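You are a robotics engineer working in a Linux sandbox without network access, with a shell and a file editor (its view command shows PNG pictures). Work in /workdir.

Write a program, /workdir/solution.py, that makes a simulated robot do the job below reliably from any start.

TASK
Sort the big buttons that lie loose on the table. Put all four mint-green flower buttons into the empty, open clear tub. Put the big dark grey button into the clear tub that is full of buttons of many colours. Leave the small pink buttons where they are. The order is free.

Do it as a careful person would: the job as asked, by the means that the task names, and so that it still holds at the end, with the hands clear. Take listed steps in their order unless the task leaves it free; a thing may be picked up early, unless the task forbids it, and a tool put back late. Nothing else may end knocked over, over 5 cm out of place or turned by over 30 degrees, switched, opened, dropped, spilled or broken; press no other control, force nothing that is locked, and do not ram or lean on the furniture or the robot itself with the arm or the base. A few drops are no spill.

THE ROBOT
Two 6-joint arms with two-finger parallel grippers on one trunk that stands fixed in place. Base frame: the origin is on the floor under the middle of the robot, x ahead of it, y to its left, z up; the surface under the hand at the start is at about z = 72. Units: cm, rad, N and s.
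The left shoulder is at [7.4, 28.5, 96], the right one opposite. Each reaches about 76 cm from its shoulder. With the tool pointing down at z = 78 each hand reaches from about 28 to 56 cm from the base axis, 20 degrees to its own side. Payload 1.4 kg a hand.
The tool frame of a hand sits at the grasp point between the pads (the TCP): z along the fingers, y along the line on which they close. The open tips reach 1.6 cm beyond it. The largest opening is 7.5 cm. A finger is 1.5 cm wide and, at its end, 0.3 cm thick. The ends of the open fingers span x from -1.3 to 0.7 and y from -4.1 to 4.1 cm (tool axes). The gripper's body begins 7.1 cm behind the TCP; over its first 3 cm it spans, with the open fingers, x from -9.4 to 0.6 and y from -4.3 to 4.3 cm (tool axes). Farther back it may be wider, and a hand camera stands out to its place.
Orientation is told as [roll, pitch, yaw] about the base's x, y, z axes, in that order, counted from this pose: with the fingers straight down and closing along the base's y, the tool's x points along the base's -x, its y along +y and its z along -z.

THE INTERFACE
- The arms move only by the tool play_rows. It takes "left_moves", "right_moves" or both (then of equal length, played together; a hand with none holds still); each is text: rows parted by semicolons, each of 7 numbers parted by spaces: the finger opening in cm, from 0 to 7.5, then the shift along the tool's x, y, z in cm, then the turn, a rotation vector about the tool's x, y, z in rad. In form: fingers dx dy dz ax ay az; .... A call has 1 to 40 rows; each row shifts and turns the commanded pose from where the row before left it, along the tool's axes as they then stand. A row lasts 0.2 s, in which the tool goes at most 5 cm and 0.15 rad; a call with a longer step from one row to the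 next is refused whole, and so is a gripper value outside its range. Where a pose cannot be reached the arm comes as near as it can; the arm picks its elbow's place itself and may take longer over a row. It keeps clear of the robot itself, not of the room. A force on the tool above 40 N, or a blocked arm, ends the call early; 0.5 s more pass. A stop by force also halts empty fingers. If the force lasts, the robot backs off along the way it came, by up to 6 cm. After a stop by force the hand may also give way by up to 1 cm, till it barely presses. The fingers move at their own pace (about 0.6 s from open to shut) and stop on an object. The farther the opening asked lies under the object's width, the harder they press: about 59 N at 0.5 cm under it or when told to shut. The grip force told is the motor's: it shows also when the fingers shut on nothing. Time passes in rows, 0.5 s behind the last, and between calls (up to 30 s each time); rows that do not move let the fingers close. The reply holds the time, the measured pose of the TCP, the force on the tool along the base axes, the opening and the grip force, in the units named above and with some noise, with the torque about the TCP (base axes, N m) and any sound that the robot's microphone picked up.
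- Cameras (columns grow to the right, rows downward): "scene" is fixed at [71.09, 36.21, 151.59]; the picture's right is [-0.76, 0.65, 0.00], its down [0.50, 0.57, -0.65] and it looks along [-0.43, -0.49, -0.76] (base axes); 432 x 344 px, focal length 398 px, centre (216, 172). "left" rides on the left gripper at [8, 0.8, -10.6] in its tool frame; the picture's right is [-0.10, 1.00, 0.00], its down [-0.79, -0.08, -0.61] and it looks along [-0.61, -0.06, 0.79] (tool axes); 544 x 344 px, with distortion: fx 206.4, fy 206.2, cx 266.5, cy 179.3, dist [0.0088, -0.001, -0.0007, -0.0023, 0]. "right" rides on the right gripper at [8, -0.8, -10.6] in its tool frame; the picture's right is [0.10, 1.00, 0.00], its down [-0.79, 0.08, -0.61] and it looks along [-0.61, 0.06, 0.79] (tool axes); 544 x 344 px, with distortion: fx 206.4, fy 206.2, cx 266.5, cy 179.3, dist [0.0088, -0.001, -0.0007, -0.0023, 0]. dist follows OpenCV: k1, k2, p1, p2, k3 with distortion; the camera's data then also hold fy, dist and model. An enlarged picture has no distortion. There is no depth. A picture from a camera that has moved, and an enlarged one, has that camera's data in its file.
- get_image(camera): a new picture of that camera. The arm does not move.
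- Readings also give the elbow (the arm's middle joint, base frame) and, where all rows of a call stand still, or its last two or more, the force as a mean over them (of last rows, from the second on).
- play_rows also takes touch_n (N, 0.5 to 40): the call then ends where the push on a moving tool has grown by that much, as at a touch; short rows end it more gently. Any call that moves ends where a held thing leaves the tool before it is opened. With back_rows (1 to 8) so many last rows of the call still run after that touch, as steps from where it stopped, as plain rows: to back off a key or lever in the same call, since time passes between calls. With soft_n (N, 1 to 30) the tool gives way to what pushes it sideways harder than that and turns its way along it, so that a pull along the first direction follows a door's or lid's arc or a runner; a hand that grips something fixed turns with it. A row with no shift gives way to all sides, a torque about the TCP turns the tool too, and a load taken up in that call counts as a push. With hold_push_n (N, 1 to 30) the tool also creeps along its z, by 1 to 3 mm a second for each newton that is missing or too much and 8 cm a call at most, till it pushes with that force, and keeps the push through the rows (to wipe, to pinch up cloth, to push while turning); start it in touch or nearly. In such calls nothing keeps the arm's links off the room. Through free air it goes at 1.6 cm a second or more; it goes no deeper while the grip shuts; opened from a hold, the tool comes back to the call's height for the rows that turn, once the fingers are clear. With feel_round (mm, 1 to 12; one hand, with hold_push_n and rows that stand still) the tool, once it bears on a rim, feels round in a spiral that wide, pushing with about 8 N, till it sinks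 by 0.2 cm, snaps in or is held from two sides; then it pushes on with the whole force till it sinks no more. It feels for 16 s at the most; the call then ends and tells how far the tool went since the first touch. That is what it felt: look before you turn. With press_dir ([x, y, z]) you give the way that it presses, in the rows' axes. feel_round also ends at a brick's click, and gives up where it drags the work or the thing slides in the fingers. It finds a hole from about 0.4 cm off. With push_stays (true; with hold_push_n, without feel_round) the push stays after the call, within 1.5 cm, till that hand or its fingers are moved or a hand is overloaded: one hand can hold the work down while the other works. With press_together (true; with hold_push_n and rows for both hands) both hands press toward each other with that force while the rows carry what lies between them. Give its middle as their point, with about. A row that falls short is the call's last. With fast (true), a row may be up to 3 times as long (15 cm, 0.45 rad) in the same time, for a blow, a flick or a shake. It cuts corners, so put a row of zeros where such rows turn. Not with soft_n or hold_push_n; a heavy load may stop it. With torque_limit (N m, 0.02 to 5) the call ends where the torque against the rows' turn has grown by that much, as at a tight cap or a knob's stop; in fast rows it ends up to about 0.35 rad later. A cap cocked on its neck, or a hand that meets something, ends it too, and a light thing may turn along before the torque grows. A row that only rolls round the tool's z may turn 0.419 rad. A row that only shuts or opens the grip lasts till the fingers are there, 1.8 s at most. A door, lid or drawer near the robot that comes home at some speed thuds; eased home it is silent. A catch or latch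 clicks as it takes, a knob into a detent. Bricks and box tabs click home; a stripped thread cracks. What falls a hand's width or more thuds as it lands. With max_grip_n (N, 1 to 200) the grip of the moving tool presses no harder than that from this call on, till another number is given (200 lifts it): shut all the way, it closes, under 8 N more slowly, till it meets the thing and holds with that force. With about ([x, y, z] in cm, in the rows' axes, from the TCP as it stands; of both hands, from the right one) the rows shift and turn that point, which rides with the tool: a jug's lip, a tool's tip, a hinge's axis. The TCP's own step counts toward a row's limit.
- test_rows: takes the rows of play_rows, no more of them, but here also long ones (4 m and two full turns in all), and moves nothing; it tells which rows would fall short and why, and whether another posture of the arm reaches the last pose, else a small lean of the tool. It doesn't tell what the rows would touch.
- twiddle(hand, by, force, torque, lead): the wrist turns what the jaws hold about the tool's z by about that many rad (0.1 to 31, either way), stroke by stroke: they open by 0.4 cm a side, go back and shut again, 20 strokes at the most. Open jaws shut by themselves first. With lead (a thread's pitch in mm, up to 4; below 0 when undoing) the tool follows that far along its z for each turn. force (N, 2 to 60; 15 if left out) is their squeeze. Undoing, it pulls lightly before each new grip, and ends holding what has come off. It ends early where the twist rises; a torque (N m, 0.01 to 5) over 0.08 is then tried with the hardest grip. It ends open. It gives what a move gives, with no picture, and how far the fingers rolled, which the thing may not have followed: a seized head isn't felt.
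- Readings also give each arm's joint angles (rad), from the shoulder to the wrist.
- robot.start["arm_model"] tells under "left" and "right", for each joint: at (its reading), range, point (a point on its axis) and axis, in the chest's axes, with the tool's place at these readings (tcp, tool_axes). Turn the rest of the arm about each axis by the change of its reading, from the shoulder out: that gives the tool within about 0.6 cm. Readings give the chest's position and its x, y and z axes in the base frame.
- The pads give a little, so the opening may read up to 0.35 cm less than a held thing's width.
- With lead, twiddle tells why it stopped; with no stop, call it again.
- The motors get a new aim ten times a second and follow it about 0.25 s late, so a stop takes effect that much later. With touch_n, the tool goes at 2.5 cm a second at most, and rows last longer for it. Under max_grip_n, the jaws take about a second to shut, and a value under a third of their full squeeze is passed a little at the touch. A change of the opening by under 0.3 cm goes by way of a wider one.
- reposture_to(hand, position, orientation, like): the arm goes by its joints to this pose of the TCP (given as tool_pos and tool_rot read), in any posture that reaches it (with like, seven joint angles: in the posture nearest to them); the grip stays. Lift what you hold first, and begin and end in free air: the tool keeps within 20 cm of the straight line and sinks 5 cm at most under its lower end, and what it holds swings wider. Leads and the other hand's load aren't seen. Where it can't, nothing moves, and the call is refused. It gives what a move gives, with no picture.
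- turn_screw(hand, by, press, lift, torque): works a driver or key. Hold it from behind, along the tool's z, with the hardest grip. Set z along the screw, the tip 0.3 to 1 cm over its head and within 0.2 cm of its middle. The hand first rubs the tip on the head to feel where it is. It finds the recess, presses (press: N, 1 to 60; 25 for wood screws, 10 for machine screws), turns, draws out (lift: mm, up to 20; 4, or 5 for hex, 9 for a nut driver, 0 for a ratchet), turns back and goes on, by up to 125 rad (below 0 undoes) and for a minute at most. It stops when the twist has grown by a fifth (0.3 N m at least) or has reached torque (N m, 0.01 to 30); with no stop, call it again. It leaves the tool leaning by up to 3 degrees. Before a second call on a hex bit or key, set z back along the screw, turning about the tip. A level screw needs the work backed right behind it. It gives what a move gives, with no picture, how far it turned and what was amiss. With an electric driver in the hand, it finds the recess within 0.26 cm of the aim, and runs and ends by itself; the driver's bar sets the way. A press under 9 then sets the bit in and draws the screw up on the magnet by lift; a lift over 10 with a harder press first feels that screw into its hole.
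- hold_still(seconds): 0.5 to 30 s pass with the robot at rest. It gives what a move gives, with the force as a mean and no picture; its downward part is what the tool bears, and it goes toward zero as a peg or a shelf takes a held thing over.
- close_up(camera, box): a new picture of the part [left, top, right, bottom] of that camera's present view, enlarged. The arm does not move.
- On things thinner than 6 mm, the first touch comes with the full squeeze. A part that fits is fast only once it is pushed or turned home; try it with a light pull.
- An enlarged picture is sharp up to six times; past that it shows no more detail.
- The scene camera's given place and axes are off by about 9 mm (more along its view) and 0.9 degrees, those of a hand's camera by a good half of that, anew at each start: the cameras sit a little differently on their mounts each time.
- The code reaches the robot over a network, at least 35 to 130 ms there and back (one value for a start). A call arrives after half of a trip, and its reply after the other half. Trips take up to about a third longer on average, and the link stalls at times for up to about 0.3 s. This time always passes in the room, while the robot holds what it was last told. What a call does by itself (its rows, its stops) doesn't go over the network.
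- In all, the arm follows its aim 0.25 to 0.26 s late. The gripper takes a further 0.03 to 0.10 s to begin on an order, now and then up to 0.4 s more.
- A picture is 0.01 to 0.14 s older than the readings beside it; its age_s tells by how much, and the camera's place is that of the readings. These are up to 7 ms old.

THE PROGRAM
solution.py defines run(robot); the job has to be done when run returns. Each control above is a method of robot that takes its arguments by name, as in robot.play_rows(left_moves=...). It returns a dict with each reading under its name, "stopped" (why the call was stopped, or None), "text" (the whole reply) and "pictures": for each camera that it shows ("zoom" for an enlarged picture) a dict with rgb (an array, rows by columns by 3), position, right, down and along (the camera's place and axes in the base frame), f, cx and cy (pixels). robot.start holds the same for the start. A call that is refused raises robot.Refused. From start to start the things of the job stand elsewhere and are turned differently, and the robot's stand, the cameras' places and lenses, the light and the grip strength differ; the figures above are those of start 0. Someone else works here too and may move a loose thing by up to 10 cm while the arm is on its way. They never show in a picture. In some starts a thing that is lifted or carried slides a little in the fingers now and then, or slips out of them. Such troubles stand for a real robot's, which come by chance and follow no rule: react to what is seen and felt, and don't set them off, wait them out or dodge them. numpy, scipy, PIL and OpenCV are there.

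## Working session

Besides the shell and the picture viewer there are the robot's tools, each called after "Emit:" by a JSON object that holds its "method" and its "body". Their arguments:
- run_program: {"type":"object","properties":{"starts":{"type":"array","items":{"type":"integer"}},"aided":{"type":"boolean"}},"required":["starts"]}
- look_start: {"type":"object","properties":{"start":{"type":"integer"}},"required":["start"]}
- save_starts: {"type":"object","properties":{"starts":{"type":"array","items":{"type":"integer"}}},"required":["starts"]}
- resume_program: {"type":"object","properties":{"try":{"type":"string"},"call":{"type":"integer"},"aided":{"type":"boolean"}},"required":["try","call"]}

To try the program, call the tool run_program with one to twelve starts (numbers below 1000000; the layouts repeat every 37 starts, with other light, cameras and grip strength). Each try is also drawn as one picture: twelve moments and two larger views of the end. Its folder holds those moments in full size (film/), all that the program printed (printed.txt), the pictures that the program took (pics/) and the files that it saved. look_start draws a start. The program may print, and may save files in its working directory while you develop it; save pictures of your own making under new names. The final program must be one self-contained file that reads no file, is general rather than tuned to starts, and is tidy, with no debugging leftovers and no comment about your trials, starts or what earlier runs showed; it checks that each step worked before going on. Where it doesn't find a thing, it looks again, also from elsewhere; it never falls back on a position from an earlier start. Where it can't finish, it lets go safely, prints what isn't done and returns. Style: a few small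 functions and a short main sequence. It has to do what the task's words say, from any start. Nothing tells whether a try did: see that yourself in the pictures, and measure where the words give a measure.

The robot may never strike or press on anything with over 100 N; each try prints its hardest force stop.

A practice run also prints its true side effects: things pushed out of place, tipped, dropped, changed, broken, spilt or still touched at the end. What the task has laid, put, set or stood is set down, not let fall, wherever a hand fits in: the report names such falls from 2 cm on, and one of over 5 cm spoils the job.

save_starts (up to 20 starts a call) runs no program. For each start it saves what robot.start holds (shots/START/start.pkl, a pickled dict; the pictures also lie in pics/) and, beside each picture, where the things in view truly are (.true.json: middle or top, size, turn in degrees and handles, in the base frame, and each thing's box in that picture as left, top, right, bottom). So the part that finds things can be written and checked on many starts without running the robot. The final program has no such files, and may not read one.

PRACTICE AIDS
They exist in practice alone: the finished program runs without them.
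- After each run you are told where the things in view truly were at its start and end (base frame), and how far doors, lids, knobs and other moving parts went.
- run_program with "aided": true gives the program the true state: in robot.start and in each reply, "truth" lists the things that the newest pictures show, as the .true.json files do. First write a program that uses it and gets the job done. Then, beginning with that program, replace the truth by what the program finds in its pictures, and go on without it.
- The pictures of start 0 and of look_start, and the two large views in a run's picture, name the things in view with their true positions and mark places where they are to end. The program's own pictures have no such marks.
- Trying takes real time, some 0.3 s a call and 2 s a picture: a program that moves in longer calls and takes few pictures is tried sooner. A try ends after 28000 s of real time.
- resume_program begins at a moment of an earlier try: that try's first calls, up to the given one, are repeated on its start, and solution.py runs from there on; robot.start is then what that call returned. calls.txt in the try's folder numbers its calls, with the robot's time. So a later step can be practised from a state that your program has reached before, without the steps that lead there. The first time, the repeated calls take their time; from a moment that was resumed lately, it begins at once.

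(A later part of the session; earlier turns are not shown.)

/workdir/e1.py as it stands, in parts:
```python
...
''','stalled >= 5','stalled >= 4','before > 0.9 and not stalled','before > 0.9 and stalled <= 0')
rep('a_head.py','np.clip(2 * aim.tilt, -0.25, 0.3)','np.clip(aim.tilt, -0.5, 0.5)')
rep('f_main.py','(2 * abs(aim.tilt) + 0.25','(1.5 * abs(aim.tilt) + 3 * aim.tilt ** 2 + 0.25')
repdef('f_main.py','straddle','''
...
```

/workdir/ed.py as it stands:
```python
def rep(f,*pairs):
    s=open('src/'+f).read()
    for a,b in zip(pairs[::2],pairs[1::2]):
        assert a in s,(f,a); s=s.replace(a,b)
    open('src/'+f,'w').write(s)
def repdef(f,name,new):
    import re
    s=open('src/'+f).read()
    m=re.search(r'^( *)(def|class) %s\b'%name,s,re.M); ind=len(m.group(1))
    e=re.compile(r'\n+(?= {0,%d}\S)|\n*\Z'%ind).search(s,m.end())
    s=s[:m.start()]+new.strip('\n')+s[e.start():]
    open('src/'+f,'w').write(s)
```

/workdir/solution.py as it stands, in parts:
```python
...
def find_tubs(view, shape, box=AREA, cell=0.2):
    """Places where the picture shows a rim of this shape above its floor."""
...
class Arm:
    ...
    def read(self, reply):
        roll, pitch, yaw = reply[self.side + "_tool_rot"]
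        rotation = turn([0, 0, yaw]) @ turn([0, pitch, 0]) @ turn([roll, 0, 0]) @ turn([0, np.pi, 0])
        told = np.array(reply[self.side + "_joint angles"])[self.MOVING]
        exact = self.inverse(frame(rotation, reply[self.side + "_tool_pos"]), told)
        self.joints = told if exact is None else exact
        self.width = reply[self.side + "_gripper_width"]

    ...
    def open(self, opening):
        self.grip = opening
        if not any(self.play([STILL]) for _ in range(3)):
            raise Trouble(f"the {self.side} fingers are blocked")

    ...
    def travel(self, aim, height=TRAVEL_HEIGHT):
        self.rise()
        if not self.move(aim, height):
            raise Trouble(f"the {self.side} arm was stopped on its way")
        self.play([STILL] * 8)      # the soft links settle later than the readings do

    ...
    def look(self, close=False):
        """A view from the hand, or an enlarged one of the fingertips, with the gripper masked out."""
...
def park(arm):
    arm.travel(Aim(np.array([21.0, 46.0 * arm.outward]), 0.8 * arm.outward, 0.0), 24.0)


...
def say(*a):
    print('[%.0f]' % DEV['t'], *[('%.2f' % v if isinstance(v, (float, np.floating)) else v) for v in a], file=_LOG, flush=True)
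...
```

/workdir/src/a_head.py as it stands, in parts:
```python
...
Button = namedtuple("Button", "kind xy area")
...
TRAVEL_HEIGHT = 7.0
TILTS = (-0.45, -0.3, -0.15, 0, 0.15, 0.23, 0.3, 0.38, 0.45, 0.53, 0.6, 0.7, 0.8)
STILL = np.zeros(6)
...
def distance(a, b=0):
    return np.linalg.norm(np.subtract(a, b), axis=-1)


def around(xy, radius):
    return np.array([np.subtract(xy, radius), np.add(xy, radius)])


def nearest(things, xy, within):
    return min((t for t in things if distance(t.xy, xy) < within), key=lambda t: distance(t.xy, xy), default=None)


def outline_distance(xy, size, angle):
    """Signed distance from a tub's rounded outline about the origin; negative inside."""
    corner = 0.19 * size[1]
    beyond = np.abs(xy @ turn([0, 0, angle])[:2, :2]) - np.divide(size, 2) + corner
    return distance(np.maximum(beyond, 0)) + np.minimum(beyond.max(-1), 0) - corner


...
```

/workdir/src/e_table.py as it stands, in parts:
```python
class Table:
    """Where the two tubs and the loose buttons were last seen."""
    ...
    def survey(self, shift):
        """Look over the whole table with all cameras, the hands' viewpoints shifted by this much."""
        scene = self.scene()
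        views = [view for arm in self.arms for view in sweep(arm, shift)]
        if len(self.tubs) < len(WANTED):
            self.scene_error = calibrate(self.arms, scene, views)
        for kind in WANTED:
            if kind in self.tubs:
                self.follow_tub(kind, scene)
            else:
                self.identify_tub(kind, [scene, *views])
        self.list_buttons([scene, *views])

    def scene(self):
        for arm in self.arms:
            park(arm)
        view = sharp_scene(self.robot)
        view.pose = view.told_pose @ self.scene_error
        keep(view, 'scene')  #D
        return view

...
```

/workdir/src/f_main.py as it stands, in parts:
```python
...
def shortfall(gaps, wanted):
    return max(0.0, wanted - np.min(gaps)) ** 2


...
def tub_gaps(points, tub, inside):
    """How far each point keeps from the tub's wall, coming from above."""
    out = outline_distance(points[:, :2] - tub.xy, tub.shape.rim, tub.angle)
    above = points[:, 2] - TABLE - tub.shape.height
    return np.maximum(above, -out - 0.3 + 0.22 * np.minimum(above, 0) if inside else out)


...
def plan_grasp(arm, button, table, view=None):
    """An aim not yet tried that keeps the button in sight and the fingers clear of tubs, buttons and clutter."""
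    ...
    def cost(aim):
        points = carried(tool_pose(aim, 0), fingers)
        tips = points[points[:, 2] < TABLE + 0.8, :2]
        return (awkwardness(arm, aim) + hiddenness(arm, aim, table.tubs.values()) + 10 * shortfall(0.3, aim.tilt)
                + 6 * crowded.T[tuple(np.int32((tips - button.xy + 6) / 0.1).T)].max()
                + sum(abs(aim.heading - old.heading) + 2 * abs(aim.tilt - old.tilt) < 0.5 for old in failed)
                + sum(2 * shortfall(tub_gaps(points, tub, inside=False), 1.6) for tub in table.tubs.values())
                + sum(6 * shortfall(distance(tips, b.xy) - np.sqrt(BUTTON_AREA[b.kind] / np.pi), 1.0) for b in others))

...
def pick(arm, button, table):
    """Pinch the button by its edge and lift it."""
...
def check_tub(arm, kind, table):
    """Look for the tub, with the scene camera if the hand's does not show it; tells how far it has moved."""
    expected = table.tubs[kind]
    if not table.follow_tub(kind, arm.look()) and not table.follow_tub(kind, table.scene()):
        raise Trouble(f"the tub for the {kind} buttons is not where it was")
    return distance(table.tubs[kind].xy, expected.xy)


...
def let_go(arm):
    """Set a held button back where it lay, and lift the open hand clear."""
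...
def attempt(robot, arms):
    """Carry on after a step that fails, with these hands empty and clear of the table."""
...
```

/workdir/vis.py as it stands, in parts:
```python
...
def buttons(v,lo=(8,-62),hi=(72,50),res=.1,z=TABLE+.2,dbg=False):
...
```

```bash
cd /workdir && python3 - <<'E'
from ed import *
rep('a_head.py','0.53, 0.6, 0.7, 0.8)','0.53, 0.6, 0.67)')
rep('f_main.py',' + 10 * shortfall(0.3, aim.tilt)\n',' + 150 * shortfall(0.3, aim.tilt) ** 2\n',
'sum(2 * shortfall(tub_gaps(points, tub, inside=False), 1.6)','sum(4 * shortfall(tub_gaps(points, tub, inside=False), 1.4)',
'''    """Look for the tub, with the scene camera if the hand's does not show it; tells how far it has moved."""
    expected = table.tubs[kind]
    if not table.follow_tub(kind, arm.look()) and not table.follow_tub(kind, table.scene()):
''','''    """Look for the tub, also with the scene camera if the hand's leaves doubt; tells how far it has moved."""
    expected, view = table.tubs[kind], arm.look()
    if not table.follow_tub(kind, view) and not table.follow_tub(kind, view, table.scene()):
''')
repdef('e_table.py','follow_tub','''
    def follow_tub(self, kind, *views):
        """Find a known tub again, on more evidence if it has moved; tells whether the views show it."""
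        old = self.tubs[kind]
        seen = [tub for view in views for tub in find_tubs(view, old.shape, around(old.xy, 20))
                if tub.fit > 0.3 and distance(tub.xy, old.xy) < 12 and (tub.speckle > 0.33) == (kind == "grey")]
        say('follow', kind, old.xy, [(tub.xy, round(float(tub.fit), 2), round(float(tub.speckle), 2)) for tub in seen])  #D

        def evidence(tub):
            return sum(other.fit for other in [*seen, old._replace(fit=0.4)] if distance(other.xy, tub.xy) < 1.3)

        seen_well = [tub for tub in seen if evidence(tub) > 0.66]
        self.tubs[kind] = max(seen_well, key=lambda tub: evidence(tub) + tub.fit, default=old)
        return bool(seen_well)
''')
rep('e_table.py','self.follow_tub(kind, scene)','self.follow_tub(kind, scene, *views)')
E
cat > stress.py <<'E'
_survey = Table.survey
def _stress(self, shift):
    first = not self.tubs
    _survey(self, shift)
    if not first: return
    rng = np.random.default_rng(int(abs(self.tubs['mint'].xy[0]) * 1000))
    todo = [(self.arms[b.kind == 'mint'], b) for b in self.buttons if b.kind != 'pink']
    todo.sort(key=lambda p: p[0].side)
    for n, (arm, b) in enumerate(todo):
        for _ in range(100000):
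            xy = rng.uniform([24, -35], [66, 30]); d = distance(xy, arm.shoulder)
            gaps = {k: outline_distance(xy - t.xy, t.shape.rim, t.angle) for k, t in self.tubs.items()}
            k = min(gaps, key=gaps.get); g = gaps[k]
            radial = (d - distance(self.tubs[k].xy, arm.shoulder)) / distance(xy, self.tubs[k].xy)
            if nearest([o for o in self.buttons if distance(o.xy, b.xy) > 1], xy, 3.5) or (xy[0] > 42 and xy[1] < -22) or (xy[0] > 50 and xy[1] > 0): continue
            if n == 4: ok = 56 < d < 59 and g > 5
            else: ok = 2.1 < g < 2.8 and d < 53 and (radial > 0.6 if n < 2 and _ < 50000 else radial < -0.6 if n == 2 and _ < 50000 else True)
            if ok: break
        else: continue
        with attempt(self.robot, [arm]):
            pick(arm, b, self)
            arm.picked_at = plan_grasp(arm, Button(b.kind, xy, 2), self)
            say('STRESS', b.kind, xy, k, g, 'radial', radial, 'd', d)
            arm.travel(arm.picked_at)
            let_go(arm)
            self.buttons.append(Button(b.kind, xy, 2))
        if n == 0: park(arm)
    self.tried = []
    for arm in self.arms: arm.sag = 0.0
    print('-- moved'); say('STRESS done')
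    _survey(self, shift)
Table.survey = _stress
E
python3 build.py && cat stress.py >> solution.py && python3 -c "compile(open('solution.py').read(),'s','exec')"
```

```text
877 lines
```

Emit:
{"method": "run_program", "body": {"starts": [38,39,41,49,54,57]}}

```text
start 38: the program ran to its end; ended at 1304 s after 939 calls; force stops 0; side effects: button silver was pushed out of place; picture: runs/018_start38/film.png
truly, at the start (base frame, cm): 18 mm spare flower button middle [23.4, -9.7, 72.2], turned -151.0 degrees; sorting tub middle [26.0, -30.6, 74.0], turned -57.0 degrees; 18 mm spare flower button middle [25.3, -16.5, 72.2], turned -97.0 degrees; 18 mm spare flower button middle [26.4, -20.8, 72.2], turned -129.0 degrees; 18 mm spare flower button middle [38.6, -16.0, 72.2], turned 114.0 degrees; 18 mm spare button middle [43.7, 31.7, 72.2], turned 16.0 degrees; mixed button tub top [35.1, 19.1, 72.2], turned -43.0 degrees; 15 mm domed button middle [33.1, 13.3, 72.5], turned 24.0 degrees; 10 mm button middle [31.7, 14.5, 72.6], turned -109.0 degrees; 12.5 mm flower button middle [30.8, 15.3, 72.6], turned -14.0 degrees; 15 mm button middle [32.9, 15.1, 72.8], turned 98.0 degrees; 15 mm domed button middle [33.8, 14.4, 72.7], turned 134.0 degrees; 12.5 mm flower button middle [35.0, 14.3, 72.8], turned 102.0 degrees; 12.5 mm flower button middle [29.2, 16.7, 72.7], turned 38.0 degrees; 12.5 mm button middle [34.3, 15.3, 72.8], turned -3.0 degrees; 12.5 mm flower button middle [31.5, 15.8, 72.4], turned 86.0 degrees
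truly, at the end (base frame, cm): 18 mm spare flower button middle [26.4, -29.5, 72.4], turned 67.0 degrees; sorting tub middle [25.8, -30.7, 74.0], turned -56.0 degrees; 18 mm spare flower button middle [24.4, -31.0, 72.4], turned -172.0 degrees; 18 mm spare flower button middle [24.5, -29.1, 72.4], turned 137.0 degrees; 18 mm spare flower button middle [26.4, -29.4, 72.7], turned 151.0 degrees; 18 mm spare button middle [29.6, 15.0, 72.9], turned -67.0 degrees; mixed button tub top [34.0, 18.6, 72.2], turned -39.0 degrees; 10 mm button middle [34.6, 24.4, 72.4], turned -148.0 degrees; 12.5 mm flower button middle [33.9, 23.5, 72.6], turned -57.0 degrees; 12.5 mm flower button middle [33.4, 22.8, 72.4], turned 86.0 degrees; shirt button tub lid middle [53.0, -44.0, 75.9], turned -82.0 degrees; 12.5 mm flower button middle [35.1, 23.4, 72.4], turned -71.0 degrees; 15 mm flower button middle [32.4, 21.4, 72.7], turned -17.0 degrees; 12.5 mm button middle [33.6, 21.7, 72.7], turned 29.0 degrees; 12.5 mm flower button middle [33.5, 21.7, 72.4], turned 115.0 degrees; 15 mm flower button middle [31.3, 20.1, 72.8], turned 71.0 degrees
-- moved
A step failed: a mint button was not held.
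A step failed: a mint button was not held.
A step failed: no mint button is under the fingers.
A step failed: the fingers met something above the table.
A step failed: the fingers met something above the table.
All big buttons are in their tubs.

start 39: the program ran to its end; ended at 874 s after 628 calls; force stops 0; side effects: none; picture: runs/018_start39/film.png
truly, at the start (base frame, cm): 18 mm spare flower button middle [45.7, -17.6, 72.2], turned 65.0 degrees; sorting tub middle [26.9, -22.5, 74.0], turned -73.0 degrees; 18 mm spare flower button middle [25.0, -4.4, 72.2], turned -45.0 degrees; 18 mm spare flower button middle [35.8, -16.4, 72.2], turned 168.0 degrees; 18 mm spare flower button middle [27.7, -36.0, 72.2], turned -140.0 degrees; 18 mm spare button middle [35.1, 26.7, 72.2], turned -169.0 degrees; mixed button tub top [28.9, 6.4, 72.2], turned -5.0 degrees; mixed button tub middle [28.9, 6.4, 74.3], turned -5.0 degrees; 12.5 mm button middle [28.0, 5.2, 73.1], turned 116.0 degrees; 15 mm flower button middle [28.4, 4.0, 73.0], turned 7.0 degrees; 15 mm flower button middle [25.4, 2.3, 73.1], turned 32.0 degrees; 15 mm button middle [27.0, 6.3, 73.0], turned -28.0 degrees; 10 mm button middle [27.0, 4.1, 72.8], turned -36.0 degrees; 15 mm flower button middle [27.6, 7.6, 73.0], turned -123.0 degrees; 15 mm flower button middle [29.8, 5.1, 72.9], turned 28.0 degrees; 12.5 mm domed button middle [31.7, 6.0, 73.2], turned -73.0 degrees
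truly, at the end (base frame, cm): 18 mm spare flower button middle [27.4, -21.3, 72.6], turned -43.0 degrees; sorting tub middle [26.9, -22.5, 74.0], turned -73.0 degrees; 18 mm spare flower button middle [26.0, -22.2, 72.6], turned -55.0 degrees; 18 mm spare flower button middle [27.8, -23.4, 72.7], turned -13.0 degrees; 18 mm spare button middle [28.7, 5.9, 73.5], turned 88.0 degrees; mixed button tub top [28.9, 6.4, 72.2], turned -5.0 degrees; shirt button tub lid middle [53.0, -44.0, 75.9], turned -82.0 degrees; shirt button tub middle [53.0, -44.0, 74.0], turned -82.0 degrees; sorting tub lid middle [48.5, -32.5, 72.3], turned -6.0 degrees; scale tare button middle [48.7, -67.0, 73.9], slid to -0.0 (shut 0.0, open 0.2); 10 mm button middle [26.4, 12.4, 72.6], turned -102.0 degrees; 12.5 mm domed button middle [28.2, 12.3, 72.6], turned 144.0 degrees; 12.5 mm flower button middle [26.5, 11.8, 72.7], turned -5.0 degrees; 15 mm domed button middle [28.9, 11.8, 72.6], turned 172.0 degrees; 12.5 mm flower button middle [27.5, 11.4, 72.4], turned -38.0 degrees; 12.5 mm button middle [30.4, 11.9, 72.4], turned -170.0 degrees
truly, parts that move: scale tare button slides from 0 (shut) to 2 (open) mm: -0 at the start, -0 to -0 on the way, -0 at the end
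A step failed: no mint button is under the fingers.
-- moved
A step failed: no grey button is under the fingers.
All big buttons are in their tubs.

start 41: the program ran to its end; ended at 951 s after 635 calls; force stops 0; side effects: none; picture: runs/018_start41/film.png
truly, at the start (base frame, cm): 18 mm spare flower button middle [49.0, -0.7, 72.2], turned 64.0 degrees; sorting tub middle [28.0, -15.3, 74.0], turned 150.0 degrees; 18 mm spare flower button middle [36.2, -9.9, 72.2], turned 171.0 degrees; 18 mm spare flower button middle [24.7, 1.2, 72.2], turned 3.0 degrees; 18 mm spare flower button middle [38.1, -31.7, 72.2], turned -41.0 degrees; 18 mm spare button middle [25.6, 22.9, 72.2], turned -79.0 degrees; mixed button tub top [38.5, 8.3, 72.2], turned -132.0 degrees; mixed button tub middle [38.5, 8.3, 74.3], turned -132.0 degrees; 12.5 mm flower button middle [33.7, 8.3, 72.8], turned 13.0 degrees; 15 mm button middle [34.4, 10.4, 72.8], turned 9.0 degrees; 12.5 mm button middle [34.7, 9.1, 72.8], turned -92.0 degrees; 12.5 mm domed button middle [36.5, 6.3, 73.2], turned 161.0 degrees; 10 mm button middle [35.4, 7.2, 72.9], turned -178.0 degrees; 15 mm flower button middle [36.9, 10.1, 73.0], turned -120.0 degrees; 15 mm flower button middle [35.9, 9.5, 72.8], turned 63.0 degrees; 15 mm domed button middle [33.8, 9.5, 72.7], turned 45.0 degrees
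truly, at the end (base frame, cm): 18 mm spare flower button middle [28.1, -15.2, 72.4], turned 95.0 degrees; sorting tub middle [28.0, -15.3, 74.0], turned 150.0 degrees; 18 mm spare flower button middle [29.7, -14.6, 72.4], turned -88.0 degrees; 18 mm spare flower button middle [26.7, -17.5, 72.4], turned -4.0 degrees; 18 mm spare flower button middle [28.4, -13.7, 72.6], turned -89.0 degrees; 18 mm spare button middle [38.6, 8.9, 73.5], turned -71.0 degrees; mixed button tub top [38.9, 8.8, 72.2], turned -131.0 degrees; shirt button tub lid middle [58.0, -44.0, 75.9], turned -82.0 degrees; 12.5 mm flower button middle [36.3, 14.6, 72.7], turned -41.0 degrees; sorting tub lid middle [53.5, -32.5, 72.3], turned -6.0 degrees; 12.5 mm flower button middle [35.0, 13.0, 72.6], turned -102.0 degrees; 15 mm flower button middle [37.8, 13.9, 72.9], turned -92.0 degrees; 12.5 mm domed button middle [36.0, 13.4, 72.5], turned 127.0 degrees; shirt button tub middle [58.0, -44.0, 74.0], turned -82.0 degrees; 15 mm flower button middle [37.5, 13.8, 72.6], turned -48.0 degrees; 10 mm button middle [34.2, 12.2, 72.6], turned 159.0 degrees
truly, parts that move: scale tare button slides from 0 (shut) to 2 (open) mm: -0 at the start, -0 to -0 on the way, -0 at the end
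-- moved
A step failed: the fingers met something above the table.
A step failed: a mint button was not held.
All big buttons are in their tubs.

start 49: the program ran to its end; ended at 797 s after 569 calls; force stops 0; side effects: none; picture: runs/018_start49/film.png
truly, at the start (base frame, cm): 18 mm spare flower button middle [56.1, -14.4, 72.2], turned 9.0 degrees; sorting tub middle [43.2, -20.0, 74.0], turned 24.0 degrees; 18 mm spare flower button middle [28.4, -10.6, 72.2], turned -8.0 degrees; 18 mm spare flower button middle [27.0, -24.8, 72.2], turned 11.0 degrees; 18 mm spare flower button middle [26.2, -34.8, 72.2], turned -120.0 degrees; 18 mm spare button middle [32.8, 14.9, 72.2], turned 71.0 degrees; mixed button tub top [35.3, 3.1, 72.2], turned 29.0 degrees; 12.5 mm button middle [31.0, 5.1, 72.9], turned 99.0 degrees; 15 mm flower button middle [32.0, 2.8, 73.0], turned 128.0 degrees; 12.5 mm flower button middle [30.3, 6.2, 72.7], turned 29.0 degrees; 10 mm button middle [29.9, 6.7, 72.6], turned -68.0 degrees; 15 mm flower button middle [31.3, 4.2, 72.7], turned 60.0 degrees; mixed button tub middle [35.3, 3.1, 74.3], turned 29.0 degrees; 12.5 mm button middle [32.4, 4.2, 72.9], turned 98.0 degrees; 15 mm flower button middle [33.5, 3.4, 73.0], turned -89.0 degrees; 12.5 mm button middle [32.6, 6.7, 72.9], turned 31.0 degrees
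truly, at the end (base frame, cm): 18 mm spare flower button middle [42.6, -21.8, 72.6], turned 7.0 degrees; sorting tub middle [43.2, -20.0, 74.0], turned 24.0 degrees; 18 mm spare flower button middle [42.3, -20.5, 72.4], turned -28.0 degrees; 18 mm spare flower button middle [42.3, -18.7, 72.4], turned 23.0 degrees; 18 mm spare flower button middle [42.0, -16.9, 72.4], turned -175.0 degrees; 18 mm spare button middle [32.6, 4.5, 73.4], turned 34.0 degrees; mixed button tub top [35.2, 3.2, 72.2], turned 30.0 degrees; sorting tub lid middle [53.5, -37.5, 72.3], turned -6.0 degrees; shirt button tub lid middle [58.0, -49.0, 75.9], turned -82.0 degrees
-- moved
A step failed: no grey button is under the fingers.
All big buttons are in their tubs.

start 54: the program ran to its end; ended at 773 s after 572 calls; force stops 0; side effects: none; picture: runs/018_start54/film.png
truly, at the start (base frame, cm): 18 mm spare flower button middle [36.5, -5.0, 72.2], turned 34.0 degrees; sorting tub middle [41.4, -18.5, 74.0], turned 132.0 degrees; 18 mm spare flower button middle [31.2, -14.5, 72.2], turned 47.0 degrees; 18 mm spare flower button middle [24.1, -2.9, 72.2], turned 160.0 degrees; 18 mm spare flower button middle [25.6, -39.7, 72.2], turned 148.0 degrees; 18 mm spare button middle [36.9, 29.6, 72.2], turned 92.0 degrees; mixed button tub top [24.8, 4.6, 72.2], turned -102.0 degrees; mixed button tub middle [24.8, 4.6, 74.3], turned -102.0 degrees; 15 mm flower button middle [26.2, 5.7, 73.0], turned 140.0 degrees; 15 mm flower button middle [26.8, 7.2, 73.0], turned -4.0 degrees; 12.5 mm button middle [23.8, 5.6, 73.1], turned 18.0 degrees; 15 mm button middle [25.0, 6.5, 73.0], turned -126.0 degrees; 12.5 mm button middle [27.6, 6.0, 72.9], turned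 -33.0 degrees; 12.5 mm flower button middle [27.3, 4.8, 72.9], turned -119.0 degrees; 12.5 mm button middle [29.2, 6.5, 72.9], turned -32.0 degrees; 12.5 mm domed button middle [24.1, 1.9, 73.2], turned -170.0 degrees
truly, at the end (base frame, cm): 18 mm spare flower button middle [42.7, -17.7, 72.6], turned 139.0 degrees; sorting tub middle [41.5, -18.4, 74.0], turned 131.0 degrees; 18 mm spare flower button middle [38.6, -20.6, 72.4], turned 83.0 degrees; 18 mm spare flower button middle [41.4, -17.7, 72.4], turned 22.0 degrees; 18 mm spare flower button middle [39.7, -19.2, 72.4], turned -114.0 degrees; 18 mm spare button middle [22.9, 7.1, 73.2], turned 6.0 degrees; mixed button tub top [24.8, 4.6, 72.2], turned -102.0 degrees; sorting tub lid middle [48.5, -37.5, 72.3], turned -6.0 degrees; shirt button tub lid middle [53.0, -49.0, 75.9], turned -82.0 degrees; shirt button tub middle [53.0, -49.0, 74.0], turned -82.0 degrees; scale tare button middle [48.7, -72.0, 73.9], slid to -0.0 (shut 0.0, open 0.2)
truly, parts that move: scale tare button slides from 0 (shut) to 2 (open) mm: -0 at the start, -0 to -0 on the way, -0 at the end
A step failed: a mint button was not held.
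-- moved
All big buttons are in their tubs.

start 57: the program ran to its end; ended at 1077 s after 808 calls; force stops 0; side effects: none; picture: runs/018_start57/film.png
truly, at the start (base frame, cm): 18 mm spare flower button middle [49.8, -15.4, 72.2], turned 90.0 degrees; sorting tub middle [26.5, -17.7, 74.0], turned 20.0 degrees; 18 mm spare flower button middle [50.1, -4.7, 72.2], turned 102.0 degrees; 18 mm spare flower button middle [43.6, -2.1, 72.2], turned -147.0 degrees; 18 mm spare flower button middle [43.2, -35.3, 72.2], turned -8.0 degrees; 18 mm spare button middle [30.5, 23.7, 72.2], turned -4.0 degrees; mixed button tub top [34.7, 12.4, 72.2], turned 124.0 degrees; 10 mm button middle [31.6, 6.7, 72.6], turned 28.0 degrees; 12.5 mm domed button middle [30.6, 8.2, 72.6], turned -86.0 degrees; 12.5 mm flower button middle [32.0, 7.1, 72.7], turned 124.0 degrees; 12.5 mm button middle [31.3, 9.4, 72.9], turned 126.0 degrees; 15 mm flower button middle [30.1, 10.3, 72.8], turned 65.0 degrees; 15 mm domed button middle [30.5, 9.0, 72.6], turned -59.0 degrees; 12.5 mm button middle [33.1, 7.9, 72.9], turned -165.0 degrees; 15 mm button middle [28.7, 11.2, 72.7], turned -66.0 degrees; 15 mm domed button middle [32.0, 8.7, 72.7], turned -133.0 degrees
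truly, at the end (base frame, cm): 18 mm spare flower button middle [27.3, -20.0, 72.4], turned -108.0 degrees; sorting tub middle [26.5, -17.9, 74.0], turned 20.0 degrees; 18 mm spare flower button middle [25.3, -15.4, 72.4], turned -6.0 degrees; 18 mm spare flower button middle [26.2, -17.8, 72.4], turned 123.0 degrees; 18 mm spare flower button middle [25.9, -16.8, 72.7], turned -34.0 degrees; 18 mm spare button middle [32.9, 13.4, 73.0], turned -123.0 degrees; mixed button tub top [35.1, 13.1, 72.2], turned 125.0 degrees; 12.5 mm flower button middle [36.1, 17.7, 72.8], turned -90.0 degrees; 12.5 mm domed button middle [33.8, 16.1, 73.0], turned 57.0 degrees; 10 mm button middle [35.0, 16.5, 72.9], turned 81.0 degrees; 12.5 mm button middle [35.8, 17.3, 72.4], turned 34.0 degrees; 12.5 mm button middle [34.0, 16.1, 72.7], turned -100.0 degrees; 15 mm domed button middle [38.3, 18.4, 72.5], turned -166.0 degrees; 15 mm flower button middle [31.7, 14.5, 73.0], turned 156.0 degrees; 15 mm flower button middle [37.4, 17.9, 72.4], turned -61.0 degrees; 15 mm domed button middle [37.4, 17.5, 72.7], turned -58.0 degrees
truly, parts that move: scale tare button slides from 0 (shut) to 2 (open) mm: -0 at the start, -0 to -0 on the way, -0 at the end
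-- moved
A step failed: a mint button was not held.
A step failed: a mint button was not held.
A step failed: a mint button was not held.
All big buttons are in their tubs.
```

```bash
cd /workdir && ls && grep -E "STRESS|TROUBLE|grasp plan|release plan|GRIP" runs/018_start38/dev.txt | head -60; wc -l src/*.py
```

```text
assoc.pkl
build.py
camerr.py
e1.py
ed.py
errmodel.py
fin.py
lib.py
mont.py
pics
probe_lib.py
runs
seg.sh
sh2.py
shots
solution.py
src
src_014
start0
stress.py
t1.py
t2.py
t3.py
t4.py
t5.py
t6.py
t7.py
t8.py
t_col.py
t_fp.py
t_tub.py
tr.py
truth.py
tubgeo.py
v
vis.py
vis_old.py
x_push.py
zm.py
[94] grasp plan [42.91 30.54] swing 0.00 tilt 0 cost 0.00
[105] grasp plan [43.43 30.73] swing 0.19 tilt 0 cost 0.21
[136] GRIP 1.59
[138] grasp plan [37.27 11.3 ] swing -0.19 tilt -0.30 cost 2.73
[138] STRESS grey [37.27 11.3 ] grey 2.23 radial 0.75 d 36.44
[165] grasp plan [ 37.08 -16.77] swing 0.00 tilt 0 cost 0.00
[171] grasp plan [ 37.12 -16.7 ] swing 0.00 tilt 0 cost 0.00
[190] GRIP 1.53
[192] grasp plan [ 29.04 -24.72] swing 0.38 tilt -0.30 cost 0.86
[192] STRESS mint [ 29.04 -24.72] mint 2.16 radial 0.70 d 23.66
[210] grasp plan [ 23.63 -17.15] swing 0.19 tilt 0 cost 0.05
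[214] grasp plan [ 23.47 -17.15] swing 0.19 tilt 0 cost 0.05
[238] GRIP 1.57
[240] grasp plan [28.94 10.36] swing -0.19 tilt 0.53 cost 2.90
[240] STRESS mint [28.94 10.36] grey 2.78 radial -0.99 d 46.43
[260] grasp plan [ 21.78 -10.3 ] swing 0.19 tilt 0 cost 0.05
[265] grasp plan [ 21.86 -10.43] swing 0.19 tilt 0 cost 0.05
[286] GRIP 1.57
[288] grasp plan [25.12 17.5 ] swing 1.52 tilt 0.23 cost 6.21
[288] STRESS mint [25.12 17.5 ] grey 2.49 radial -0.53 d 51.21
[303] grasp plan [ 24.64 -21.46] swing 0.57 tilt 0 cost 0.14
[309] grasp plan [ 24.52 -21.66] swing 0.57 tilt 0 cost 0.14
[334] GRIP 1.56
[337] grasp plan [48.31  7.27] swing 0.00 tilt 0.38 cost 1.02
[337] STRESS mint [48.31  7.27] grey 12.69 radial -0.00 d 56.40
[360] STRESS done
[421] grasp plan [37.26 11.16] swing -0.19 tilt -0.30 cost 0.77
[453] grasp plan [37.56 11.3 ] swing -0.19 tilt -0.30 cost 0.80
[482] GRIP 1.59
[484] release plan [-0.65  1.52] swing -0.38 tilt 0 cost 0.23 gap 1.58
[491] release plan [-1.11  1.  ] swing -0.38 tilt 0 cost 0.23 gap 1.57
[513] grasp plan [ 29.39 -24.59] swing 0.76 tilt -0.15 cost 0.60
[519] grasp plan [ 29.14 -24.66] swing 0.38 tilt -0.30 cost 0.88
[536] GRIP 0.00
[536] TROUBLE a mint button was not held
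[541] grasp plan [28.98 10.66] swing -0.19 tilt 0.67 cost 6.28
[547] grasp plan [29.09 11.05] swing -0.19 tilt 0.60 cost 4.98
[576] GRIP 0.00
[576] TROUBLE a mint button was not held
[581] grasp plan [23.57 17.53] swing 0.00 tilt 0.30 cost 4.65
[585] grasp plan [23.53 18.14] swing 0.00 tilt 0.38 cost 4.17
[627] GRIP 1.53
[629] release plan [0.2  1.01] swing -0.95 tilt 0.23 cost 1.53 gap 1.35
[639] release plan [0.2  1.01] swing -1.14 tilt 0.23 cost 1.57 gap 1.18
[660] grasp plan [47.96  7.37] swing 0.00 tilt 0.38 cost 1.01
[666] grasp plan [48.78  8.05] swing -0.57 tilt 0.45 cost 1.92
[701] GRIP 1.53
[703] release plan [-0.99  0.27] swing -1.14 tilt 0.23 cost 2.07 gap 1.11
[712] release plan [-0.99  0.27] swing -1.14 tilt 0.23 cost 2.07 gap 1.11
[820] grasp plan [ 28.78 -26.15] swing 0.38 tilt 0 cost 5.36
[826] grasp plan [ 28.56 -26.2 ] swing 0.38 tilt 0 cost 8.71
[849] GRIP 1.53
[851] release plan [0.79 1.38] swing -0.95 tilt 0.15 cost 2.28 gap 1.09
[859] release plan [0.79 1.38] swing -0.95 tilt 0.15 cost 2.28 gap 1.09
[880] grasp plan [29.62 12.2 ] swing -0.19 tilt 0.67 cost 12.39
[887] grasp plan [29.99 13.87] swing -0.19 tilt 0.60 cost 26.10
[906] TROUBLE no mint button is under the fingers
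[1000] grasp plan [27.17  8.05] swing -0.19 tilt 0.67 cost 8.50
[1008] grasp plan [27.73 10.78] swing -0.19 tilt 0.60 cost 25.47
[1012] grasp plan [27.71 10.88] swing -0.19 tilt 0.60 cost 23.92
  103 src/a_head.py
  172 src/b_vision.py
  180 src/c_arm.py
   70 src/d_calib.py
   95 src/e_table.py
  223 src/f_main.py
   34 src/z_dev.py
  877 total
```

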